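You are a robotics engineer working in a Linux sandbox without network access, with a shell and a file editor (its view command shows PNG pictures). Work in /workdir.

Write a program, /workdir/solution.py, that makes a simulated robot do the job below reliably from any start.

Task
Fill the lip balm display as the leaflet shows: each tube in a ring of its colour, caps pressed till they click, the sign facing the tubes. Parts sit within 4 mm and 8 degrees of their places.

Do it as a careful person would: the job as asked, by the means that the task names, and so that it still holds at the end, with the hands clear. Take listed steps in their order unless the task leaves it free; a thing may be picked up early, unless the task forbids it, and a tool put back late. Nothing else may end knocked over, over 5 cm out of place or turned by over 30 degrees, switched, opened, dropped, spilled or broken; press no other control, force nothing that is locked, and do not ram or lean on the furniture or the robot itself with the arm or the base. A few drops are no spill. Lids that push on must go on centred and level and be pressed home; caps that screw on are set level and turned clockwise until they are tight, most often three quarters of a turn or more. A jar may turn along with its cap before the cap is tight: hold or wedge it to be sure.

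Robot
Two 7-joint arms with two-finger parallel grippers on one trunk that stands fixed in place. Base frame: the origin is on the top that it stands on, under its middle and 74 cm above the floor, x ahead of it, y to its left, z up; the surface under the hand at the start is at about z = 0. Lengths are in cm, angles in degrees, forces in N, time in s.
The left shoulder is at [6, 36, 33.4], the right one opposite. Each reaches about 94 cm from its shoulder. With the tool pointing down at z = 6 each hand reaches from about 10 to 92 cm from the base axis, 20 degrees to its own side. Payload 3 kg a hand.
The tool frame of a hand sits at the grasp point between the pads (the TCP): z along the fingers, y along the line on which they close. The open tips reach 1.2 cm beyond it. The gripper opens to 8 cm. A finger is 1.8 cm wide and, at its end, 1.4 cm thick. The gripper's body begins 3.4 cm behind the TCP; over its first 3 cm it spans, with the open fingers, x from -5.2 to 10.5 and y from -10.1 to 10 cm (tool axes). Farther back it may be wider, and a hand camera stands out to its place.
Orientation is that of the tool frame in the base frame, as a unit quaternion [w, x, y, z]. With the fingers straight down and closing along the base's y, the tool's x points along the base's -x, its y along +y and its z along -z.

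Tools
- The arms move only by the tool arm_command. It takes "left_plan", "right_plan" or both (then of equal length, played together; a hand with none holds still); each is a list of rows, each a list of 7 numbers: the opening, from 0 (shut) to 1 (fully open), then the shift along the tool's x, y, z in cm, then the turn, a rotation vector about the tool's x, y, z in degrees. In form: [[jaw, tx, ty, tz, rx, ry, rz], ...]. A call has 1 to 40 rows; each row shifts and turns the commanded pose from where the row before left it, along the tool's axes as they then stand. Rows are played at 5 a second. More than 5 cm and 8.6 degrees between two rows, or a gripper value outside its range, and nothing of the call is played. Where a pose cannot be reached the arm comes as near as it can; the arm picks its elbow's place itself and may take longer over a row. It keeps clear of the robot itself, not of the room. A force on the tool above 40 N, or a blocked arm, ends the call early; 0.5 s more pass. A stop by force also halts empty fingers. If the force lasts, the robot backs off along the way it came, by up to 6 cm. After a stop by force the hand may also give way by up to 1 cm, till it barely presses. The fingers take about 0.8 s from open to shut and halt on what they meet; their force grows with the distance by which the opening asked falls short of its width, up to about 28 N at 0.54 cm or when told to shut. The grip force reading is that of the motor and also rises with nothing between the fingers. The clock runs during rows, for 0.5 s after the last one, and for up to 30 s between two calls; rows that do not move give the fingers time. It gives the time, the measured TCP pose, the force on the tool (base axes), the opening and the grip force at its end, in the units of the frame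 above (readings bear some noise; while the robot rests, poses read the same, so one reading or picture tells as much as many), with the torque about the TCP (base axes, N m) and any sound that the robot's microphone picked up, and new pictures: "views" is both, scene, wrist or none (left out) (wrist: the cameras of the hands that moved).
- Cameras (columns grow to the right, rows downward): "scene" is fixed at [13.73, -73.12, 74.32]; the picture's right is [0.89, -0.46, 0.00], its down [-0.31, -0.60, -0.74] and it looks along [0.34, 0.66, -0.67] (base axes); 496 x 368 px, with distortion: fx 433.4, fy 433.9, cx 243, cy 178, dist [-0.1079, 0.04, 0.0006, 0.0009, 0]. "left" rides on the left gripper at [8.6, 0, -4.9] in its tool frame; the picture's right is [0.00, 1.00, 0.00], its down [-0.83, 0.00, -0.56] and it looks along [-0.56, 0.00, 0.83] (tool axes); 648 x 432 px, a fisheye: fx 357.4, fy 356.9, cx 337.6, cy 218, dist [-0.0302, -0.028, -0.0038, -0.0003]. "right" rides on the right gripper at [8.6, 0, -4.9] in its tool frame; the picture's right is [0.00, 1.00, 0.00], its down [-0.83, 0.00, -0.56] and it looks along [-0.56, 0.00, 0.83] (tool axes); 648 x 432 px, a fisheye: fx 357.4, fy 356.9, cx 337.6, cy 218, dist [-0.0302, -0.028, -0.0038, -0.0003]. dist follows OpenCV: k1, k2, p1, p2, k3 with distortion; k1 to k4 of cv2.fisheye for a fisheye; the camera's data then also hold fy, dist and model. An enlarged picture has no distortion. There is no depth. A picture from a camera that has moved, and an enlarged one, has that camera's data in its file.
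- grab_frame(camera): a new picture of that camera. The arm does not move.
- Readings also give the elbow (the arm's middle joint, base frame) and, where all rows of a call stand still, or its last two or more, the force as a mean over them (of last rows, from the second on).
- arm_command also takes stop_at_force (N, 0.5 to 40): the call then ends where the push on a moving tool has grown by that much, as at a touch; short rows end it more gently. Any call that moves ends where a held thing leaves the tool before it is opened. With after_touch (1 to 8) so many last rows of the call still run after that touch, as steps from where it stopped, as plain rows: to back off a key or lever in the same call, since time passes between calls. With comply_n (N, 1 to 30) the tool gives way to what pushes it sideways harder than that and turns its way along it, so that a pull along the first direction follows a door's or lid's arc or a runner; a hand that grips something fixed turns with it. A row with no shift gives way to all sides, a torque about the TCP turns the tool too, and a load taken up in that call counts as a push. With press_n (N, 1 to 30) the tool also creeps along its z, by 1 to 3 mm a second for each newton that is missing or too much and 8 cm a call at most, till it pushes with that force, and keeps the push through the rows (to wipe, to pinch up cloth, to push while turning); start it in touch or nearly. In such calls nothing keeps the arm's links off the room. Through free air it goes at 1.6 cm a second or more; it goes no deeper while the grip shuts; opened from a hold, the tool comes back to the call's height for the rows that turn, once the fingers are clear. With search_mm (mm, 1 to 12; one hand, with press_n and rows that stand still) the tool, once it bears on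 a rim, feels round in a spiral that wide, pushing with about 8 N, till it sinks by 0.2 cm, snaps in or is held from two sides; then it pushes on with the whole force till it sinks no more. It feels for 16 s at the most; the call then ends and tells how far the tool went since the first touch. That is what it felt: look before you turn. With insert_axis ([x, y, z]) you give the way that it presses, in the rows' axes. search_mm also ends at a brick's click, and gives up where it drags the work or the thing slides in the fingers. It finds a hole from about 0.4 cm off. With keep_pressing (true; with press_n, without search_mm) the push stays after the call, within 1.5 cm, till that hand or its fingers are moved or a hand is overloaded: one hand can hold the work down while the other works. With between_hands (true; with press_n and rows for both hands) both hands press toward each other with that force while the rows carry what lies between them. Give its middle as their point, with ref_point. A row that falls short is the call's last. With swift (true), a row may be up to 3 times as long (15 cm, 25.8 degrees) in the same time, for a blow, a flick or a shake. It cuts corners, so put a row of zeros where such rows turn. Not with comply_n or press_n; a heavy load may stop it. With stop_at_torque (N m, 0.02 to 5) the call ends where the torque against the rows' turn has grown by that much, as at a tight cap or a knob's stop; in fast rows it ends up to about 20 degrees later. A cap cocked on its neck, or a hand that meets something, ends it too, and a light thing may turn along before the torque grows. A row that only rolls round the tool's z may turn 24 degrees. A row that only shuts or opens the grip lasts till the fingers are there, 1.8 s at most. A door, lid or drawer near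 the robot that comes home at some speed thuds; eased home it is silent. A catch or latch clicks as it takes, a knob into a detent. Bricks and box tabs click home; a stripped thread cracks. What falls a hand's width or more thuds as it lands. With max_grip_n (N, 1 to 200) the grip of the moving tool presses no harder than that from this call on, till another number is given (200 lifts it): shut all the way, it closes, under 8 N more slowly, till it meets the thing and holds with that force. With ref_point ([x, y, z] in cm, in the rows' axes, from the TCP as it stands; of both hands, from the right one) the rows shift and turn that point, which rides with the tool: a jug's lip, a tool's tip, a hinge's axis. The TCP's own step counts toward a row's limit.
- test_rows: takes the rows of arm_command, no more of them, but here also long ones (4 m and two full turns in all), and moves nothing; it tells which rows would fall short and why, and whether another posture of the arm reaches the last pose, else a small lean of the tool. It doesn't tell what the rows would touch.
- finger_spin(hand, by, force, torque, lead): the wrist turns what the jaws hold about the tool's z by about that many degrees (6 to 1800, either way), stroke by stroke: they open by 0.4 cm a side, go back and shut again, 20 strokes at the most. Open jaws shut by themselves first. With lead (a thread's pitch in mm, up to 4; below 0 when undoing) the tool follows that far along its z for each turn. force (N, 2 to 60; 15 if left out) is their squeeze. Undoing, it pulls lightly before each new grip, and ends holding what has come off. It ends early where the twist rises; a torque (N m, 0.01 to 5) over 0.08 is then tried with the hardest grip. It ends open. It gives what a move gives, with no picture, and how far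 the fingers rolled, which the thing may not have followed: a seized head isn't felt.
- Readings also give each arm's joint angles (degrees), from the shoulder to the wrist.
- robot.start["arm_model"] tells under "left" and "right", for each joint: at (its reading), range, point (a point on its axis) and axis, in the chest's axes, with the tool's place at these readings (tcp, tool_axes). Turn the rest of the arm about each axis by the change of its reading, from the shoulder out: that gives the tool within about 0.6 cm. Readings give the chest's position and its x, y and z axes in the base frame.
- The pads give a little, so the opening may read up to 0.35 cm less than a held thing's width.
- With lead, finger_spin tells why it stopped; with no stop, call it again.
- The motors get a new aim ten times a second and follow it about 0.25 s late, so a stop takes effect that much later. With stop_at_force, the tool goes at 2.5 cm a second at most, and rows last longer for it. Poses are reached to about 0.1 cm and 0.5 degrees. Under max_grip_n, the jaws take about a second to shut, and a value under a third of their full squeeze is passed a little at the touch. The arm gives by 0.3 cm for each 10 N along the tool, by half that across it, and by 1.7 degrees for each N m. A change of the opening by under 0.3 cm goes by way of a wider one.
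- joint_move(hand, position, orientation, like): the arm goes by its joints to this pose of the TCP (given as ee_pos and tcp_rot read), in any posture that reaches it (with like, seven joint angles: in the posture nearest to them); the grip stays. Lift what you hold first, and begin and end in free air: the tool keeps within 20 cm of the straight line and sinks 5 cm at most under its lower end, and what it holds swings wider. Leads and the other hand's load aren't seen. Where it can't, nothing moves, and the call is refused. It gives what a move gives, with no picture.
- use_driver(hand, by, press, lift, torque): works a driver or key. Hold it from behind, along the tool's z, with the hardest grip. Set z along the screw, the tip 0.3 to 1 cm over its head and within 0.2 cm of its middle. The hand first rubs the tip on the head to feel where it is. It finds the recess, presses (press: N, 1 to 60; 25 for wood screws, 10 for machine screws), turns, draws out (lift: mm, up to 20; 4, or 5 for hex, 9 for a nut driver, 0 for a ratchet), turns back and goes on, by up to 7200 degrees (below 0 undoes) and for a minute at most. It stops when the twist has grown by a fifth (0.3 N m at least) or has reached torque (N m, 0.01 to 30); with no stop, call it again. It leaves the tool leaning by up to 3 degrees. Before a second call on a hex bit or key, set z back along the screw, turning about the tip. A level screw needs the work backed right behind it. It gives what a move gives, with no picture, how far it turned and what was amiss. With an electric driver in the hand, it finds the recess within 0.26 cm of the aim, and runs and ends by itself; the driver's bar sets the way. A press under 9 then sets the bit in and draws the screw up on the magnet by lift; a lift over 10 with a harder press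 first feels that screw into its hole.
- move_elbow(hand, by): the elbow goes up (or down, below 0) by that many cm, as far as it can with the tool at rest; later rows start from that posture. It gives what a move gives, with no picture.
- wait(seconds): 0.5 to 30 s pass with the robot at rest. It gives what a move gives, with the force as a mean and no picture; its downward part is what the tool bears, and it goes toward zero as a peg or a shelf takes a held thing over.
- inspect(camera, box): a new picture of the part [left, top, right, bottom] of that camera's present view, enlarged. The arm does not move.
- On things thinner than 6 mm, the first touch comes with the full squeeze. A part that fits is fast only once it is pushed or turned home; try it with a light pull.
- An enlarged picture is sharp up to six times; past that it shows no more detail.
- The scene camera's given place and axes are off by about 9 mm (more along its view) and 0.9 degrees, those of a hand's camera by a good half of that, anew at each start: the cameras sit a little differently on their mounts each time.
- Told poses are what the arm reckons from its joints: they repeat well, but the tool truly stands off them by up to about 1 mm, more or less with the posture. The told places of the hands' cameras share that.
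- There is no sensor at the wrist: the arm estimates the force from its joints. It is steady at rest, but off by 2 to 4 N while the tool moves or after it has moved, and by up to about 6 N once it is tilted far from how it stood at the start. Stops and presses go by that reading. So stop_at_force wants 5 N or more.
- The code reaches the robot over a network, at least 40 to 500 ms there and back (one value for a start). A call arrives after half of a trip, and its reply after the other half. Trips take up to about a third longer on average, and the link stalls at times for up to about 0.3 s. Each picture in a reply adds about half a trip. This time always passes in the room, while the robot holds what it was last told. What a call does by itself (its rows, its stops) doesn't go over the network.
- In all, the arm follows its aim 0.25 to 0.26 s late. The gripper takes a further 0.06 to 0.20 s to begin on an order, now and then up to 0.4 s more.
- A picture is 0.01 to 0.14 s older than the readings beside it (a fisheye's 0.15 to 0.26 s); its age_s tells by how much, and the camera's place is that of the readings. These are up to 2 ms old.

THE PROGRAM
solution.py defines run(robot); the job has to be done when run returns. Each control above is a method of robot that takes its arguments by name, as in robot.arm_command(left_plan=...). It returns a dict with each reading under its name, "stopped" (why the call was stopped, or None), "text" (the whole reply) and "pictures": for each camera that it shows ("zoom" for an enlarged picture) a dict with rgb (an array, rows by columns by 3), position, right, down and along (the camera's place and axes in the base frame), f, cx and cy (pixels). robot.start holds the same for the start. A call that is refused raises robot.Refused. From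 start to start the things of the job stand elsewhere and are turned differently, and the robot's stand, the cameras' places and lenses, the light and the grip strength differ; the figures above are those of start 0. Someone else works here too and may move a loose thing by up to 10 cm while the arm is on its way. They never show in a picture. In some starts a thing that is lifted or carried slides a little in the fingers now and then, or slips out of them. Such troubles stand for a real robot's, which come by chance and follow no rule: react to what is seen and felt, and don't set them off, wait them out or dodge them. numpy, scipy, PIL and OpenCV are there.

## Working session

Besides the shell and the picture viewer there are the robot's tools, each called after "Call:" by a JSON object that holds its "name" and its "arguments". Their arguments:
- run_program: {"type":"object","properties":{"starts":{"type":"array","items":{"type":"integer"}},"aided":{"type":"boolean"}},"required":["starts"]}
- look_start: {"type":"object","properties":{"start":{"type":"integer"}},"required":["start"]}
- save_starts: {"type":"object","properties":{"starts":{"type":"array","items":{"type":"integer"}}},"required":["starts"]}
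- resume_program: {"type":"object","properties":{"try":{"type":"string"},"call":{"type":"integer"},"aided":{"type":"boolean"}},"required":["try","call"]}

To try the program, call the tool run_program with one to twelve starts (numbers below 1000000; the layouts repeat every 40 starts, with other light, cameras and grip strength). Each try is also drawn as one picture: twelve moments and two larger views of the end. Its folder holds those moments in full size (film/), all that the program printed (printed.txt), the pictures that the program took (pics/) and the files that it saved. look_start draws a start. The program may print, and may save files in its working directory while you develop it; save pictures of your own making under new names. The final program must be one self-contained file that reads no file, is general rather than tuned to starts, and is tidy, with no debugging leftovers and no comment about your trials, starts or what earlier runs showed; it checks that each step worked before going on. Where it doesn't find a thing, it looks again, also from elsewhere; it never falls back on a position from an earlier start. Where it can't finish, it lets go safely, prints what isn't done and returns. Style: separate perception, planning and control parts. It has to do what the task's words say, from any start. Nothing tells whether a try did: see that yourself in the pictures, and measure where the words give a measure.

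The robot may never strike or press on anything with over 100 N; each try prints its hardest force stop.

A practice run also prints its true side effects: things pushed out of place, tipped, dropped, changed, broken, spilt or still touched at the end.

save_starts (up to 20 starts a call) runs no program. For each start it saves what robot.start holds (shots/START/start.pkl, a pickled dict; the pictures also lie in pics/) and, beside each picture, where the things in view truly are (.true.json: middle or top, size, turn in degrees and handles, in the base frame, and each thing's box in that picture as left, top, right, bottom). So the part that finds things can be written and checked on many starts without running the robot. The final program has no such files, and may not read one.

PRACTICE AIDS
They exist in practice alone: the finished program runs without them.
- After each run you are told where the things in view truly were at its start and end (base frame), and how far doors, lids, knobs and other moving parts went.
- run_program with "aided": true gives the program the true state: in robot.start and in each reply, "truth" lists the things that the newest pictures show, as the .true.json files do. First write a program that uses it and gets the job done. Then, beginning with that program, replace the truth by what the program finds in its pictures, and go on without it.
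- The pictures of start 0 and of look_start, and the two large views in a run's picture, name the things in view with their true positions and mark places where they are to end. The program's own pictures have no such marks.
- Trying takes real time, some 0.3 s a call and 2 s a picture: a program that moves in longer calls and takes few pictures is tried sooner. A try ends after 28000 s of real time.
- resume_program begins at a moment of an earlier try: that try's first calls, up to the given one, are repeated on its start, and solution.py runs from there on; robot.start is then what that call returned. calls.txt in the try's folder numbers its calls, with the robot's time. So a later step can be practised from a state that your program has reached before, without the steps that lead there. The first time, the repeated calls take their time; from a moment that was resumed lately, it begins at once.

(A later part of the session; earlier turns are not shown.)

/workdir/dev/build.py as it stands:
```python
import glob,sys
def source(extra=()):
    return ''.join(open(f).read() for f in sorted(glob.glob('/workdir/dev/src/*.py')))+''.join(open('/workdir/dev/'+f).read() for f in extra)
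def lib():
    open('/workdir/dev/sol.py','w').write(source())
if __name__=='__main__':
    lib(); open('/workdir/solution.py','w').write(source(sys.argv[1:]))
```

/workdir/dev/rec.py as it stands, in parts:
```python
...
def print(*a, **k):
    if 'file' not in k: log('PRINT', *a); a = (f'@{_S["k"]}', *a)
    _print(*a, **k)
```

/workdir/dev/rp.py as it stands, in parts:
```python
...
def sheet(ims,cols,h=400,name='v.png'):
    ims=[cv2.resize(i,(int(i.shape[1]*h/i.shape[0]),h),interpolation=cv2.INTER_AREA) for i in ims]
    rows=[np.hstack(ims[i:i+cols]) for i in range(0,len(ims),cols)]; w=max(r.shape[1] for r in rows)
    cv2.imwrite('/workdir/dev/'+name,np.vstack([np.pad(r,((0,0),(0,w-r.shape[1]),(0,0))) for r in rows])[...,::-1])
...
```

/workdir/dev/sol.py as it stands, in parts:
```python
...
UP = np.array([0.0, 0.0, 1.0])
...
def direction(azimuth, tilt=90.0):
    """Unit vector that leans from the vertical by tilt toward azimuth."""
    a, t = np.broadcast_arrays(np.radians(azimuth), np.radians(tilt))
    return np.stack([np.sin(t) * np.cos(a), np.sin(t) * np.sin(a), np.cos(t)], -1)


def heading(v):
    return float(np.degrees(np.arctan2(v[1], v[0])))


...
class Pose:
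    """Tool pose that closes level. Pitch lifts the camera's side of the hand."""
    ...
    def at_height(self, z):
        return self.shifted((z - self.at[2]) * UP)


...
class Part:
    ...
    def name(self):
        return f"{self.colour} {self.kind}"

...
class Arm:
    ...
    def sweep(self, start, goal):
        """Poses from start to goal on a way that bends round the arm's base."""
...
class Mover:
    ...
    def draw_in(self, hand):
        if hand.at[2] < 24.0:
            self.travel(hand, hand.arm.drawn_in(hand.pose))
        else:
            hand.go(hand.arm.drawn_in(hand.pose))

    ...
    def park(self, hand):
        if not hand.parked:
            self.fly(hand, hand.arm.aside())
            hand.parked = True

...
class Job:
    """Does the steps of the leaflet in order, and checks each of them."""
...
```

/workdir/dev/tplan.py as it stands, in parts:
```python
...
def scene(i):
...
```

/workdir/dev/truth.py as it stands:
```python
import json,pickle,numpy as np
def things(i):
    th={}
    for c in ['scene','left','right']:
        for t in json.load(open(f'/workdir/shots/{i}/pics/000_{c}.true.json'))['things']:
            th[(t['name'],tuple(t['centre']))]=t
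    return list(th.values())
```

```bash
cd /workdir/dev; cat rp.py; cat t5.py; cat tplan.py; cat rec.py x1.py
```

```text
import build; build.lib()
import sol
from sol import *
import pickle,time,sys,glob,re
np.set_printoptions(precision=2, suppress=True, linewidth=200)
def q2R(q): return Rotation.from_quat([*q[1:],q[0]]).as_matrix()
def unplain(o):
    if isinstance(o,tuple) and o and isinstance(o[0],str) and o[0]=='@':
        import dataclasses
        c=getattr(sol,o[1]); names={f.name for f in dataclasses.fields(c)}
        return c(**{k:unplain(v) for k,v in o[2].items() if k in names})
    if isinstance(o,dict): return {k:unplain(v) for k,v in o.items()}
    if isinstance(o,list): return [unplain(v) for v in o]
    return o
def pic(d,n,cams=None):
    r=pickle.load(open(f'/workdir/runs/{d}/p{n:03d}.pkl','rb')); st=unplain(r['state']); h=r['kw']['camera']
    v=View(list(r['pictures'].values())[0],(cams or st['cams'])[h],np.array(r[h+'_ee_pos']),q2R(r[h+'_tcp_rot']),r[h+'_finger_gap'])
    v.truth=r['truth']; v.scene=st['scene']; v.load=st['loads'][h]; v.hand=h; v.state=st; v.r=r
    return v
def overlay(v,pts,col=(255,0,0),im=None,r=1):
    im=v.picture['rgb'].copy() if im is None else im
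    for p in v.project(pts): cv2.circle(im,tuple((p*16).astype(int).tolist()),int(16*r),col,-1,cv2.LINE_AA,4)
    return im
def bright(im,top=235):
    return np.clip(im.astype(np.float32)*top/np.percentile(im,99.5),0,255).astype(np.uint8)
def sheet(ims,cols,h=400,name='v.png'):
    ims=[cv2.resize(i,(int(i.shape[1]*h/i.shape[0]),h),interpolation=cv2.INTER_AREA) for i in ims]
    rows=[np.hstack(ims[i:i+cols]) for i in range(0,len(ims),cols)]; w=max(r.shape[1] for r in rows)
    cv2.imwrite('/workdir/dev/'+name,np.vstack([np.pad(r,((0,0),(0,w-r.shape[1]),(0,0))) for r in rows])[...,::-1])
def true_part(v,near,kind):
    c=[t for t in v.truth if 'balm' in t['name'] and 'sign' not in t['name'] and ('cap' in t['name'])==(kind=='cap')]
    return min(c,key=lambda t:norms(np.array(t['centre'])-near))
def arms_of(d):
    st=pickle.load(open(f'/workdir/runs/{d}/start.pkl','rb'))
    return [Arm(h,st['arm_model'][h],np.array(st['chest position'])) for h in HANDS]
def survey_of(d,n0=0,n=25):
    s=pic(d,n).state; return [pic(d,k,s['cams']) for k in range(n0,n0+12)], s['scene']
def draw(sc,V):
    P=Grid.plane(0.); im=np.zeros(Grid.SHAPE+(3,)); n=np.zeros(Grid.SHAPE)
    for v in V:
        m=v.sample(v.open_to([]),P)*np.exp(-np.linalg.norm(P-v.eye,axis=-1)/2+20); im+=v.sample(v.picture['rgb'].astype(np.float32),P)*m[...,None]; n+=m
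    im=bright(im/(n[...,None]+1e-30))
    for k,g in enumerate(sc.clutter.gaps): im[(g<0)&(ndimage.maximum_filter(g,3)>0)]=[(0,0,255),(0,255,255),(0,255,0),(255,255,0),(255,0,0)][k]
    for s in sc.solids():
        d=s.distance(P+.6*UP); im[(d<0)&(d>-.3)]=(255,0,255)
    return np.ascontiguousarray(im[::-1,::-1])
from tplan import *
sc=scene(13); pl=Planner(arms,sc); cap=[p for p in sc.loose if abs(p.centre[0]-16)<.2][0]
seat=sc.seat('cap',6)
for t in pl.transfers([cap],seat,6,lambda t:False):
    g=t.grasp; lo=pl.lookout(g); print(g.arm.name,g.pose.yaw,g.pose.pitch,lo and lo.at, pl.route(g.arm,g.arm.aside(),lo or g.above,3.,None) is not None, pl.route(g.arm,g.above,t.goal.shifted(4*UP),3.,None) is not None)
for a in arms: print(len(pl.viewpoints(a,cap.centre,(18.,24.),6)))
print(g.above.at, g.pose.at)
ob=sc.obstacles()
for z in (0,2,4,6,8,10):
    q=g.above.shifted(z*UP); print(z,[[(type(s).__name__,np.round(s.centre),round(float(c.distances([q],[s],1.5)[0]),2)) for s in ob if c.distances([q],[s],1.5)[0]<1.5] for c in hand_clouds(3.0)])
last=g.above.shifted(4*UP); sw=g.arm.sweep(g.arm.drawn_in(last),last)
print([(p.at.round(0).tolist(),round(p.pitch),round(float(hand_clouds(3.0)[1].distances([p],ob,3)[0]),1)) for p in sw])
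import build; build.lib()
from sol import *
import pickle,time,sys
from truth import things
np.set_printoptions(precision=1, suppress=True, linewidth=200)
st=pickle.load(open('/workdir/shots/0/start.pkl','rb'))
arms=[Arm(h,st['arm_model'][h],np.array(st['chest position'])) for h in HANDS]
def scene(i):
    sc=Scene(robot_shapes(arms))
    for t in things(i):
        c=np.array(t['centre'],float); n=t['name']
        if n=='display block': sc.block=Block(c*[1,1,0],t['yaw'])
        elif 'sign' in n: sc.sign=Sign(c,about_z(t.get('yaw',-90))); sc.holder=sc.sign.holder()
        elif 'leaflet' in n: pass
        elif 'cap' in n: sc.loose.append(Part('cap','white',c,UP if t.get('tilt',0)<20 else direction({2:0,4:45,5:0,25:0}.get(i,0))))
        else: sc.loose.append(Part('tube',n.split()[0],c,UP))
    sc.colours='orange purple purple orange green orange green'.split()
    if sc.sign:
        ax=about_y(LEAFLET_LEAN); half=np.array([7,21.5,15.]); foot=np.array([54.35 if max(p.centre[0] for p in sc.loose if p.centre[1]<sc.sign.centre[1]-31)>47 or sc.sign.centre[0]>41 else 49.35,sc.sign.centre[1]-52,0])
        sc.leaflet=Box(foot+ax@(half*[1,0,1]),ax,half)
        sc.trays=[Box((sc.sign.centre-7*sc.sign.axes[:,1])*[1,1,0],sc.sign.axes,np.array([10.,10.9,.5]))]
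    return sc
LOG=[];NP={}
def do(i):
    sc=scene(i); pl=Planner(arms,sc); out=[]; t0=time.time()
    for row in ROWS:
        for kind in ('tube','cap'):
            for ring in row:
                seat=sc.block.seat(ring,kind,'')
                for n in range(3):
                    c=[p for p in sc.loose if p.kind==kind and (kind=='cap' or p.colour==sc.colours[ring])]
                    if not c: out.append('?'); break
                    tr=pl.transfers(c,seat,ring,lambda t:False)
                    if not tr: out.append(f'FAIL{kind}{ring}{[p.centre for p in c]}'); sc.loose.remove(c[0]); break
                    g=tr[0].grasp; pose=tr[0].goal; sc.loose.remove(g.thing); LOG.append((i,g.arm.name,g.pose.at,g.pose.yaw,g.pose.pitch,g.gap))
                    tight='T' if g.gap<2.3 else ''
                    if tr[0].seats: out.append(f'{g.arm.name[0]}{tr[0].cost:.0f}{tight}'); NP[g.pose.pitch]=NP.get(g.pose.pitch,0)+1; break
                    q=g.load.moved(pose.axes,pose.at)
                    if q.axis[2]>.9: q=replace(q,axis=UP)
                    sc.loose.append(q); out.append(f'[{kind[0]}{ring}{tight} {g.arm.name[0]}{g.thing.centre[:2]}p{g.pose.pitch:.0f}>{pose.pitch:.0f} c{g.cost:.1f}]')
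                (sc.tubes if kind=='tube' else sc.caps).add(ring)
    if sc.sign:
        tr=pl.transfers([sc.sign],sc.block.sign_seat(),None,lambda t:False)
        out.append(f'S{tr[0].grasp.arm.name[0]}{tr[0].grasp.pose.pitch:.0f}c{tr[0].cost:.1f}' if tr else 'SIGNFAIL')
    out=[o for o in out if len(o)>2 or o[-1] in '56789']; print(i,' '.join(out),f'{time.time()-t0:.0f}s',flush=True)
if __name__=='__main__':
    for i in sys.argv[1:]: do(int(i))
    print(NP)


# ---- development harness ----
import pickle as _pk, time as _tm, traceback as _tb
np.set_printoptions(precision=2, suppress=True, linewidth=200)
_log = open('log.txt', 'w')
def log(*a):
    print(*a, file=_log, flush=True)
_S = {'truth': None, 'job': None, 'n': 0, 'k': 0, 't': 0}
class Recorder:
    def __init__(s, robot):
        s.r = robot; s.start = robot.start; s.Refused = robot.Refused; s.last = robot.start
        _pk.dump(robot.start, open('start.pkl', 'wb'))
    def __getattr__(s, name):
        def call(**kw):
            assert _S['k'] < _S.get('limit', 720), 'dev limit'
            rep = getattr(s.r, name)(**kw); _S['k'] += 1; k = _S['k']
            if 'left_ee_pos' in rep: s.last = rep; _S['t'] = rep['t']
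            if rep.get('pictures'):
                job = _S['job']; _S['truth'] = rep.get('truth')
                state = job and dict(scene=replace(job.scene, clutter=None), cams={h.name: h.camera for h in job.hands}, loads={h.name: h.load for h in job.hands})
                _pk.dump(dict(s.last, pictures=rep['pictures'], truth=rep.get('truth'), kw=kw, state=_plain(state)), open(f'p{_S["n"]:03d}.pkl', 'wb'))
                log(f'  #{k} p{_S["n"]:03d}', kw.get('box', '')); _S['n'] += 1
            elif name == 'test_rows':
                if 'every row' not in rep['text']: log(f'  #{k} test', rep['text'][:400])
            else:
                h = 'left' if 'left_plan' in kw or kw.get('hand') == 'left' else 'right'
                rows = kw.get(h + '_plan', [])
                extra = [l for l in rep['text'].split('\n') if not l.startswith(('left_', 'right_', 't:', 'chest', 'left joints', 'right joints'))]
                log(f'  #{k} t{rep["t"]:.0f}', name[:3], h[0], len(rows), {k: v for k, v in kw.items() if 'plan' not in k and k != 'views'} or '',
                    rep[h + '_ee_pos'], 'F', rep[h + '_ft_force'], 'g', rep[h + '_finger_gap'], 'q', [round(q) for q in rep[h + '_joint angles']], *extra)
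            return rep
        return call
def _plain(o):
    import dataclasses
    if dataclasses.is_dataclass(o): return ('@', type(o).__name__, {f.name: _plain(getattr(o, f.name)) for f in dataclasses.fields(o)})
    if isinstance(o, dict): return {k: _plain(v) for k, v in o.items()}
    if isinstance(o, list): return [_plain(v) for v in o]
    return o
def _true(kind, centre):
    key = {'sign': 'sign', 'block': 'block'}.get(kind, 'balm')
    c = [t for t in _S['truth'] or [] if key in t['name'] and (key != 'balm' or 'sign' not in t['name'] and ('cap' in t['name']) == (kind == 'cap'))]
    if not c: return ''
    t = min(c, key=lambda t: norms(centre - t['centre']))
    return f"err {centre - t['centre']} yaw {t.get('yaw')} tilt {t.get('tilt')}"
def _tell(name, say):
    f = globals()[name]
    def g(*a, **k):
        r = f(*a, **k); log('    ' + name, *say(r, *a)); return r
    globals()[name] = g
_tell('measure_part', lambda r, v, p, *a: (p.name, r[0].centre, 'd', r[0].centre - p.centre, f'sup {r[1]:.2f}', _true(p.kind, r[0].centre)))
_tell('measure_sign', lambda r, v, p, *a: (r[0].centre, round(r[0].yaw, 1), f'sup {r[1]:.2f}', _true('sign', r[0].centre)))
_tell('measure_block', lambda r, v, b, *a: (r[0].origin, round(r[0].yaw, 2), 'd', r[0].origin - b.origin, f'sup {r[1]:.2f}', _true('block', r[0].origin + 2.3 * UP)))
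_tell('measure_load', lambda r, v, l, *a: (r[0].centre, round(heading(-r[0].axis[[2, 0]]), 1), 'd', r[0].centre - l.centre, round(angle_between(r[0].axis, l.axis), 1), f'sup {r[1]:.2f}', _true(l.kind, r[0].moved(v.tool_axes, v.tool_at).centre), 'own', round(angle_between(v.tool_axes @ r[0].axis, UP), 1)))
_tell('calibrate', lambda r, c, *a: (c.mount, r[0].origin, round(r[0].yaw, 2), f'sup {r[1]:.2f}'))
_tell('find_parts', lambda r, *a: [f'{p.colour[0]}{"" if p.upright else "L"}({p.centre[0]:.1f},{p.centre[1]:.1f}){p.score:.2f}' for p in r])
_tell('height_in_seat', lambda r, v, s, *a: (s.name, r if r is None else round(float(r), 2)))
_tell('closed_end', lambda r, *a: (round(float(r), 2),))
def _trace(cls, name, say=lambda *a, **k: ()):
    f = getattr(cls, name)
    def g(s, *a, **k):
        log(f'{name} @{_S["k"]}', *say(*a, **k))
        return f(s, *a, **k)
    setattr(cls, name, g)
_trace(Job, 'attempt', lambda kind, ring, *a: (kind, ring))
_trace(Job, 'pick', lambda h, g: (h.name, g.thing.name, g.thing.centre, 'pose', g.pose.at, round(g.pose.yaw), g.pose.pitch, 'gap', round(g.gap, 1), 'cost', round(g.cost, 1)))
for _n in ('fit', 'put_down', 'press_cap', 'finish', 'square_sign'): _trace(Job, _n)
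for _n in ('look_round', 'look_everywhere', 'get_to_know', 'take_stock', 'check_ends', 'confirm'): _trace(Watcher, _n)
_print = print
def print(*a, **k):
    if 'file' not in k: log('PRINT', *a); a = (f'@{_S["k"]}', *a)
    _print(*a, **k)
def run(robot):
    job = _S['job'] = Job(Recorder(robot))
    try: print('undone', job.do())
    except Exception: log(_tb.format_exc()); print(_tb.format_exc()[-600:])
    print('t', _S['t'], 'pics', _S['n'], 'calls', _S['k'])
```

```bash
cd /workdir/dev; ./lg 015_start133 385 406 420 | cut -c1-420 | head -60; echo ------; ./lg 015_start130 405 422 420 | cut -c1-420 | head -60
```

```text
  #385 p095 
  #386 p096 [190, 138, 484, 432]
    measure_load [0.11 0.04 0.83] 30.2 d [-0.06  0.04  0.06] 0.1 sup 1.00 err [-0.04  0.01 -0.04] yaw -28.0 tilt 1 own 0.5
    measure_block [28.73 -4.41 -0.06] -1.01 d [-0.08  0.07 -0.09] sup 1.00 err [-0.07 -0.01 -0.06] yaw -1.0 tilt 0
  #388 p097 [194, 144, 482, 432]
    measure_load [0.11 0.07 0.83] 28.0 d [ 0.    0.03 -0.  ] 2.1 sup 0.97 err [-0.09 -0.02 -0.02] yaw -28.0 tilt 0 own 2.5
    measure_part orange tube [28.65 -8.63  4.16] d [-0.01 -0.02  0.02] sup 0.91 err [-0.05 -0.03 -0.04] yaw 147.0 tilt 0
confirm @395
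  #396 p098 [202, 66, 474, 338]
    measure_part white cap [28.69 -8.66  6.83] d [ 0.04 -0.04 -0.02] sup 0.92 err [-0.01 -0.06 -0.07] yaw -28.0 tilt 0
    measure_part white cap [28.65 -8.62  7.34] d [-0.    0.01  0.05] sup 0.42 err [-0.05 -0.02  0.44] yaw -28.0 tilt 0
    height_in_seat white cap -0.02
attempt @396 cap 6
  #399 test right hand would fall short: row 6, 7, 8, 9, 10, 11 (row 6: the arm would meet the robot's body; short by 2.2 cm and 3.0 degrees; another posture of the arm reaches the last pose)
  #400 test right hand would fall short: row 6, 7, 8, 9, 10, 11, 12, 13, 14, 15 (row 6: the arm would meet the robot's body; short by 1.8 cm and 3.0 degrees; another posture of the arm reaches the last pose)
  #402 test left hand would fall short: row 5, 6, 7, 8, 9, 10 (row 5: the arm would meet the robot's body; short by 0.8 cm and 2.0 degrees; another posture of the arm reaches the last pose)
  #403 test right hand would fall short: row 14, 15, 16, 17, 18, 19 (row 14: the arm would meet the robot's body; short by 0.5 cm and 1.0 degrees; another posture of the arm reaches the last pose)
  #404 test right hand would fall short: row 14, 15, 16, 17, 18, 19, 20, 21 (row 14: the arm would meet the robot's body; short by 1.5 cm and 2.0 degrees; another posture of the arm reaches the last pose)
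  #405 test right hand would fall short: row 14, 15, 16, 17, 18, 19, 20, 21 (row 14: the arm would meet the robot's body; short by 0.5 cm and 1.0 degrees; another posture of the arm reaches the last pose)
PRINT no white cap is in sight and in reach
look_everywhere @405
------
  #406 p100 
  #407 p101 [192, 136, 488, 432]
    measure_load [0.08 0.06 0.63] 0.6 d [-0.01  0.06  0.03] 0.3 sup 0.96 err [-0.11 -0.01  0.02] yaw 177.0 tilt 0 own 0.2
    measure_block [29.22 10.98  0.09] 5.42 d [-0.04 -0.24 -0.07] sup 1.00 err [ 0.02 -0.02  0.09] yaw 5.0 tilt 0
  #409 p102 [202, 156, 478, 432]
    measure_load [0.09 0.07 0.6 ] 0.8 d [ 0.01  0.   -0.04] 0.1 sup 0.94 err [-0.02  0.01  0.11] yaw 177.0 tilt 0 own 0.4
    measure_part orange tube [29.54  6.78  4.31] d [-0.07 -0.01  0.02] sup 0.80 err [ 0.04 -0.12  0.11] yaw 55.0 tilt 0
confirm @416
  #417 p103 [221, 128, 461, 368]
    measure_part white cap [29.56  6.81  7.03] d [0.01 0.02 0.04] sup 0.91 err [ 0.06 -0.09  0.13] yaw 177.0 tilt 0
    measure_part white cap [29.66  6.7   7.24] d [ 0.12 -0.09 -0.19] sup 0.77 err [ 0.16 -0.2   0.34] yaw 177.0 tilt 0
    height_in_seat white cap 0.04
attempt @417 cap 6
  #418 test right hand would fall short: row 15, 16, 17, 18, 19, 20 (row 15: the arm would meet the robot's body; short by 1.1 cm and 1.0 degrees; another posture of the arm reaches the last pose)
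  #419 test right hand would fall short: row 15, 16, 17, 18, 19, 20 (row 15: the arm would meet the robot's body; short by 1.5 cm and 2.0 degrees; another posture of the arm reaches the last pose)
  #420 test right hand would fall short: row 5, 6, 7, 8, 9, 10, 11 (row 5: the arm would meet the other arm; short by 2.9 cm and 9.0 degrees; another posture of the arm reaches the last pose)
  #421 test right hand would fall short: row 5, 6, 7, 8, 9, 10, 11 (row 5: the arm would meet the other arm; short by 2.9 cm and 9.0 degrees; another posture of the arm reaches the last pose)
PRINT no white cap is in sight and in reach
look_everywhere @422
```

```bash
cd /workdir/dev; ls /workdir/runs/015_start130 | grep -v '^p[0-9]' ; ls /workdir/runs/015_start130/film; cat > tmp1.py <<'E'
from rp import *
ims=[]
for d in ('015_start130','015_start133'):
    f=sorted(glob.glob(f'/workdir/runs/{d}/film/*.png'))
    ims.append(cv2.imread(f[0])[...,::-1]); ims.append(cv2.imread(f[-1])[...,::-1])
sheet(ims,2,480)
E
python tmp1.py
```

```text
calls.txt
film
film.png
log.txt
pics
printed.txt
solution.py
start.pkl
00_0s.png
01_39s.png
02_97s.png
03_156s.png
04_223s.png
05_348s.png
06_478s.png
07_729s.png
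08_857s.png
09_1005s.png
10_1246s.png
11_1440s.png
```

View /workdir/dev/v.png

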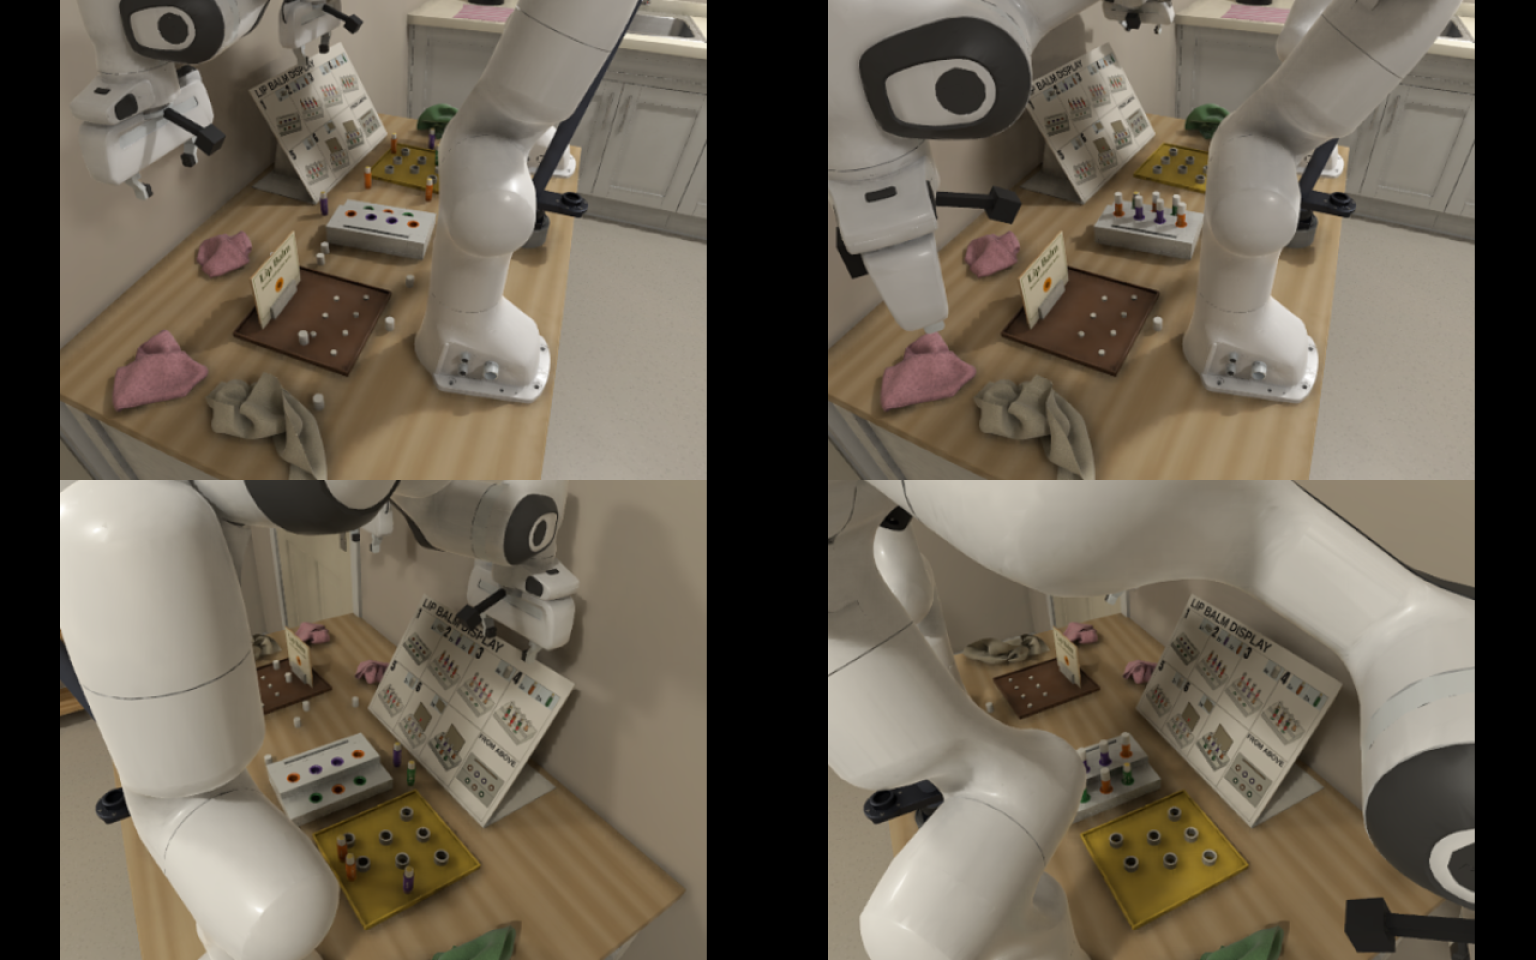

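```bash
cd /workdir/dev; cat build.py; cat > tmp1.py <<'E'
from tplan import *
for i in range(40):
    sc=scene(i)
    out=[]
    for p in sc.loose:
        for a in arms:
            o=p.centre-a.shoulder
            if np.hypot(*o[:2])<19: out.append(f'{p.kind}{"" if p.upright else "L"} {a.name[0]} r{np.hypot(*o[:2]):.1f} az{heading(o):.0f}')
    if out: print(i,out)
E
python tmp1.py
cat > x2.py <<'E'
def run(robot):
    import re
    job=Job(robot); L,R=job.hands; mv=job.mover
    base=L.arm.shoulder*[1,1,0]
    def probe(hand,az,yaw,pitch,z=1.7):
        far=Pose(base+26*direction(az)+z*UP,yaw,pitch)
        hi=far.at_height(24.)
        way=hand.arm.sweep(hand.pose,hi); way=way[(len(way)-1)%4::4]+[far]
        radii=np.arange(22.,8.9,-0.75)
        poses=way+[Pose(base+r*direction(az)+z*UP,yaw,pitch) for r in radii]
        rows=hand.rows(poses,60.,100.)
        if len(rows)>40: return 'long'
        try: t=robot.test_rows(**{hand.name+'_plan':rows})['text']
        except robot.Refused as e: return 'ref'
        if 'every row' in t: return '<9'
        m=re.search(r'\(row (\d+): ([^;]*); short by ([\d.]+)',t)
        k=int(m.group(1))-1-(len(rows)-len(radii))
        why=m.group(2); why='B' if 'body' in why else 'O' if 'other arm' in why else 'J' if 'joint' in why else why[:20]
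        return f'{"way" if k<0 else round(radii[k]+float(m.group(3)),1)}{why}'
    for hand,other in ((L,R),(R,L)):
        mv.park(other); mv.draw_in(hand)
        for az in (-60,-30,0,25):
            for pitch in (55,50,40,0,-20,-33):
                print(hand.name,'az',az,'pitch',pitch,[probe(hand,az,az+off+(180 if pitch<=0 else 0),pitch) for off in (-60,-40,-20,0,20,40,60)])
E
python build.py x2.py
```

```text
import glob,sys
def source(extra=()):
    return ''.join(open(f).read() for f in sorted(glob.glob('/workdir/dev/src/*.py')))+''.join(open('/workdir/dev/'+f).read() for f in extra)
def lib():
    open('/workdir/dev/sol.py','w').write(source())
if __name__=='__main__':
    lib(); open('/workdir/solution.py','w').write(source(sys.argv[1:]))
0 ['tube r r17.5 az25']
1 ['tube r r19.0 az-16']
2 ['cap l r17.5 az-46']
3 ['tube r r18.4 az40']
4 ['capL l r13.1 az-15']
5 ['cap l r18.3 az-28']
6 ['cap l r16.7 az-23']
7 ['tube r r15.3 az5', 'tube r r16.0 az-11', 'cap l r17.4 az-22']
8 ['tube r r15.0 az1', 'cap l r16.4 az-59']
9 ['tube r r14.7 az6']
10 ['cap l r16.8 az-43', 'cap l r12.0 az1']
12 ['tube r r15.6 az-34', 'cap l r14.6 az-39']
13 ['cap l r11.1 az-25']
14 ['tube r r18.1 az36', 'cap l r18.1 az-36']
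15 ['tube r r17.6 az34']
17 ['tube r r15.3 az-7', 'cap l r11.6 az-17']
19 ['cap l r12.7 az9']
20 ['tube r r13.7 az46']
21 ['tube r r17.2 az4', 'cap l r18.9 az2']
22 ['tube r r17.4 az34', 'cap l r18.5 az-8']
23 ['tube r r15.0 az-7']
24 ['tube r r18.9 az30']
25 ['tube r r17.8 az36', 'tube r r18.2 az18', 'cap l r16.6 az-25']
27 ['cap l r13.6 az-53', 'cap l r18.5 az-30']
28 ['cap l r17.3 az-23']
29 ['cap l r16.3 az-14']
30 ['cap l r15.9 az24']
31 ['tube r r18.4 az31']
32 ['tube r r16.9 az-1']
33 ['tube r r13.6 az35', 'cap l r18.4 az-24', 'cap l r15.7 az-1']
35 ['tube r r15.9 az4']
36 ['cap l r17.9 az-19']
37 ['tube r r15.8 az5', 'cap l r16.6 az-22']
38 ['tube r r12.0 az27', 'tube r r16.9 az52', 'cap l r14.8 az-6']
39 ['tube r r18.8 az31', 'tube r r18.8 az15', 'tube r r15.6 az45']
```

Call:
{"name": "run_program", "arguments": {"starts": [133], "aided": true}}

```text
start 133: the program ran to its end; ended at 155 s after 342 calls; force stops 0; side effects: none; picture: runs/016_start133/film.png
truly, at the start (base frame, cm): display block middle [28.8, -4.4, 2.3], turned -1.0 degrees; orange lip balm middle [22.8, -25.5, 3.5], turned 116.0 degrees; purple lip balm middle [29.6, -32.0, 3.5], turned -164.0 degrees; purple lip balm middle [43.3, -6.1, 3.0], turned -51.0 degrees; green lip balm middle [42.9, -12.0, 3.0], turned 85.0 degrees; orange lip balm middle [23.2, -21.6, 3.5], turned -158.0 degrees; lip balm sign middle [38.5, 35.3, 6.5], turned -86.0 degrees; lip balm cap middle [20.1, 7.6, 1.1], turned 28.0 degrees; lip balm cap middle [34.3, 21.4, 1.1], turned -52.0 degrees; lip balm cap middle [34.2, 42.6, 1.6], turned -172.0 degrees; lip balm cap middle [30.1, 16.6, 1.1], turned 152.0 degrees; lip balm cap middle [34.9, 34.9, 1.6], turned -127.0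 degrees; lip balm cap middle [45.4, 17.0, 1.1], turned 127.0 degrees; display leaflet middle [57.3, -6.9, 13.3], turned -89.0 degrees; pink sock middle [56.5, 25.8, 1.6], its own corners (two of the hem, then the upper outer ends) [[63.4, 24.8, 1.0], [52.7, 23.8, 4.9], [60.8, 25.7, 0.2], [60.9, 20.2, 0.9]], the middle of its top edge [56.1, 30.2, 0.1], 40% lying open; yellow parts tray middle [31.5, -24.5, 1.0], turned -90.0 degrees
truly, at the end (base frame, cm): display block middle [28.8, -4.4, 2.3], turned -1.0 degrees; orange lip balm middle [22.8, -25.5, 3.5], turned 116.0 degrees; purple lip balm middle [29.6, -32.0, 3.5], turned -164.0 degrees; purple lip balm middle [43.3, -6.1, 3.0], turned -51.0 degrees; orange lip balm middle [17.2, -18.3, 3.0], turned 92.0 degrees; green lip balm middle [42.9, -12.0, 3.0], turned 85.0 degrees; orange lip balm middle [23.2, -21.6, 3.5], turned -158.0 degrees; lip balm sign middle [38.5, 35.3, 6.5], turned -86.0 degrees; lip balm cap middle [34.3, 21.4, 1.1], turned -52.0 degrees; lip balm cap middle [34.2, 42.6, 1.6], turned -172.0 degrees; lip balm cap middle [30.1, 16.6, 1.1], turned 152.0 degrees; lip balm cap middle [16.0, 31.3, 1.1], turned -19.0 degrees; lip balm cap middle [34.9, 34.9, 1.6], turned -127.0 degrees; lip balm cap middle [45.4, 17.0, 1.1], turned 127.0 degrees; cream muslin middle [28.0, 55.4, 1.7], its own corners [[38.9, 52.0, 0.1], [28.9, 53.8, 0.1], [20.2, 63.7, 0.2], [30.9, 50.6, 5.1]], 24% lying open; green face cloth middle [27.9, -47.5, 3.1], its own corners [[30.6, -43.0, 0.3], [20.6, -44.2, 0.3], [21.8, -52.5, 0.3], [38.4, -46.8, 0.5]], 18% lying open
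0B', '12.8B', '13.0B', '13.0B', '14.9B']
right az -30 pitch 40 ['16.4B', '14.2B', '14.6B', '14.4B', '14.6B', '14.2B', '15.8B']
right az -30 pitch 0 ['19.2B', '16.0B', '15.8B', '15.6B', '15.8B', '16.8B', '19.0B']
right az -30 pitch -20 ['17.8B', '14.2B', '14.2B', '13.7B', '14.0O', '15.2O', '17.4B']
right az -30 pitch -33 ['16.7B', '14.2O', '12.8O', '12.3O', '12.6B', '13.0B', '16.2B']
right az 0 pitch 55 ['15.3B', '13.0B', '11.9B', 'waythe arm is stretched', 'waythe arm is stretched', 'waythe arm is stretched', 'waythe arm is stretched']
right az 0 pitch 50 ['15.5B', '13.0B', '12.8B', 'waythe arm is stretched', 'waythe arm is stretched', 'waythe arm is stretched', 'waythe arm is stretched']
right az 0 pitch 40 ['16.2B', '13.7B', '14.4B', 'waythe arm is stretched', 'waythe arm is stretched', 'waythe arm is stretched', 'waythe arm is stretched']
right az 0 pitch 0 ['19.0B', '16.7O', '16.7O', '16.8O', '16.7O', '16.7O', '18.8B']
right az 0 pitch -20 ['17.6B', '14.2B', '13.7O', '14.4O', 'waythe arm is stretched', 'waythe arm is stretched', 'waythe arm is stretched']
right az 0 pitch -33 ['16.7B', '13.2B', '12.4B', 'waythe arm is stretched', 'waythe arm is stretched', 'waythe arm is stretched', 'waythe arm is stretched']
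right az 25 pitch 55 ['waythe arm is stretched', 'waythe arm is stretched', 'waythe arm is stretched', 'waythe arm is stretched', 'waythe arm is stretched', 'waythe arm is stretched', 'waythe arm is stretched']
right az 25 pitch 50 ['waythe arm is stretched', 'waythe arm is stretched', 'waythe arm is stretched', 'waythe arm is stretched', 'waythe arm is stretched', 'waythe arm is stretched', 'waythe arm is stretched']
right az 25 pitch 40 ['waythe arm is stretched', 'waythe arm is stretched', 'waythe arm is stretched', 'waythe arm is stretched', 'waythe arm is stretched', 'waythe arm is stretched', 'waythe arm is stretched']
right az 25 pitch 0 ['waythe arm is stretched', 'waythe arm is stretched', 'waythe arm is stretched', 'waythe arm is stretched', 'waythe arm is stretched', 'waythe arm is stretched', 'waythe arm is stretched']
right az 25 pitch -20 ['waythe arm is stretched', 'waythe arm is stretched', 'waythe arm is stretched', 'waythe arm is stretched', 'waythe arm is stretched', 'waythe arm is stretched', 'waythe arm is stretched']
right az 25 pitch -33 ['waythe arm is stretched', 'waythe arm is stretched', 'waythe arm is stretched', 'waythe arm is stretched', 'waythe arm is stretched', 'waythe arm is stretched', 'waythe arm is stretched']
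```

```bash
cd /workdir/runs/016_start133; sed -e "s/waythe arm is stretched/far/g; s/'//g" printed.txt
```

```text
left az -60 pitch 55 [14.9B, 12.4B, 12.3B, 12.0B, 12.3B, 12.8B, 15.4B]
left az -60 pitch 50 [15.2B, 13.0B, 13.2B, 13.0B, 13.2B, 13.0B, 15.8B]
left az -60 pitch 40 [16.0B, 14.4B, 14.9B, 14.6B, 14.9B, 14.4B, 16.4B]
left az -60 pitch 0 [19.4B, wayB, wayB, wayB, wayJ, 19.5J, 19.4B]
left az -60 pitch -20 [17.6J, 18.2B, 19.0B, 19.5B, 17.4J, 16.4J, 17.9J]
left az -60 pitch -33 [16.6B, 14.8B, 14.6B, 13.5J, 12.8J, 13.4B, 16.8B]
left az -30 pitch 55 [15.3B, 12.8B, 12.3B, 12.0B, 12.3B, 12.5B, 15.1B]
left az -30 pitch 50 [15.6B, 13.0B, 13.2B, 13.0B, 13.2B, 13.0B, 15.3B]
left az -30 pitch 40 [16.4B, 14.4B, 14.9B, 14.6B, 14.9B, 14.4B, 16.2B]
left az -30 pitch 0 [19.5B, wayB, wayB, wayB, wayJ, 19.5J, 19.2B]
left az -30 pitch -20 [17.8J, 18.3B, 19.0B, 18.8J, 17.4J, 16.5J, 17.6J]
left az -30 pitch -33 [16.9B, 14.8B, 14.6B, 13.5J, 12.8J, 13.2B, 16.6B]
left az 0 pitch 55 [15.3B, 12.8B, 12.2B, 11.8B, 12.1B, 12.2B, 14.6B]
left az 0 pitch 50 [15.8B, 13.0B, 13.0B, 12.8B, 13.0B, 13.0B, 14.8B]
left az 0 pitch 40 [16.5B, 14.0B, 14.6B, 14.4B, 14.6B, 14.2B, 15.6B]
left az 0 pitch 0 [wayB, wayB, wayB, wayB, wayB, wayB, wayB]
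left az 0 pitch -20 [17.8J, 18.3B, 19.0B, 18.8J, 17.4J, 16.5J, 17.4J]
left az 0 pitch -33 [16.9B, 14.8B, 14.9B, 13.6J, 12.8J, 12.8B, 16.0B]
left az 25 pitch 55 [15.3B, 12.5B, 11.9B, 11.4B, 11.8B, 11.9B, 14.0B]
left az 25 pitch 50 [15.5B, 12.8B, 12.8B, 12.3B, 12.6B, 12.6B, 14.4B]
left az 25 pitch 40 [16.2B, 13.7B, 14.4B, 14.2B, 14.4B, 13.9B, 15.2B]
left az 25 pitch 0 [19.2B, wayB, wayB, wayB, wayJ, 19.6J, 18.4B]
left az 25 pitch -20 [17.6J, 18.3B, 19.0B, 18.8J, 17.4J, 16.4J, 17.4J]
left az 25 pitch -33 [16.8B, 14.9B, 15.0J, 13.7J, 12.8J, 12.4J, 15.5B]
right az -60 pitch 55 [15.2B, wayJ, 23.2J, 11.9B, 12.3B, 13.0B, 15.1B]
right az -60 pitch 50 [15.4B, 23.3J, 13.0B, 12.8B, 13.2B, 13.2B, 15.3B]
right az -60 pitch 40 [16.2B, 14.4B, 23.3J, 14.6B, 14.9B, 14.4B, 16.2B]
right az -60 pitch 0 [19.2B, 15.8O, 16.0O, 16.0O, 16.0O, 17.2B, 19.5B]
right az -60 pitch -20 [17.6B, 14.2B, 14.2B, 13.8B, 14.2B, 14.0B, 17.6B]
right az -60 pitch -33 [16.7B, 15.8O, 12.8B, 12.4O, 13.0B, 13.7O, 16.7B]
right az -30 pitch 55 [15.3B, 13.0B, 12.2B, 11.8B, 12.2B, 12.8B, far]
right az -30 pitch 50 [15.6B, 13.2B, 13.0B, 12.8B, 13.0B, 13.0B, 14.9B]
right az -30 pitch 40 [16.4B, 14.2B, 14.6B, 14.4B, 14.6B, 14.2B, 15.8B]
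right az -30 pitch 0 [19.2B, 16.0B, 15.8B, 15.6B, 15.8B, 16.8B, 19.0B]
right az -30 pitch -20 [17.8B, 14.2B, 14.2B, 13.7B, 14.0O, 15.2O, 17.4B]
right az -30 pitch -33 [16.7B, 14.2O, 12.8O, 12.3O, 12.6B, 13.0B, 16.2B]
right az 0 pitch 55 [15.3B, 13.0B, 11.9B, far, far, far, far]
right az 0 pitch 50 [15.5B, 13.0B, 12.8B, far, far, far, far]
right az 0 pitch 40 [16.2B, 13.7B, 14.4B, far, far, far, far]
right az 0 pitch 0 [19.0B, 16.7O, 16.7O, 16.8O, 16.7O, 16.7O, 18.8B]
right az 0 pitch -20 [17.6B, 14.2B, 13.7O, 14.4O, far, far, far]
right az 0 pitch -33 [16.7B, 13.2B, 12.4B, far, far, far, far]
right az 25 pitch 55 [far, far, far, far, far, far, far]
right az 25 pitch 50 [far, far, far, far, far, far, far]
right az 25 pitch 40 [far, far, far, far, far, far, far]
right az 25 pitch 0 [far, far, far, far, far, far, far]
right az 25 pitch -20 [far, far, far, far, far, far, far]
right az 25 pitch -33 [far, far, far, far, far, far, far]
```

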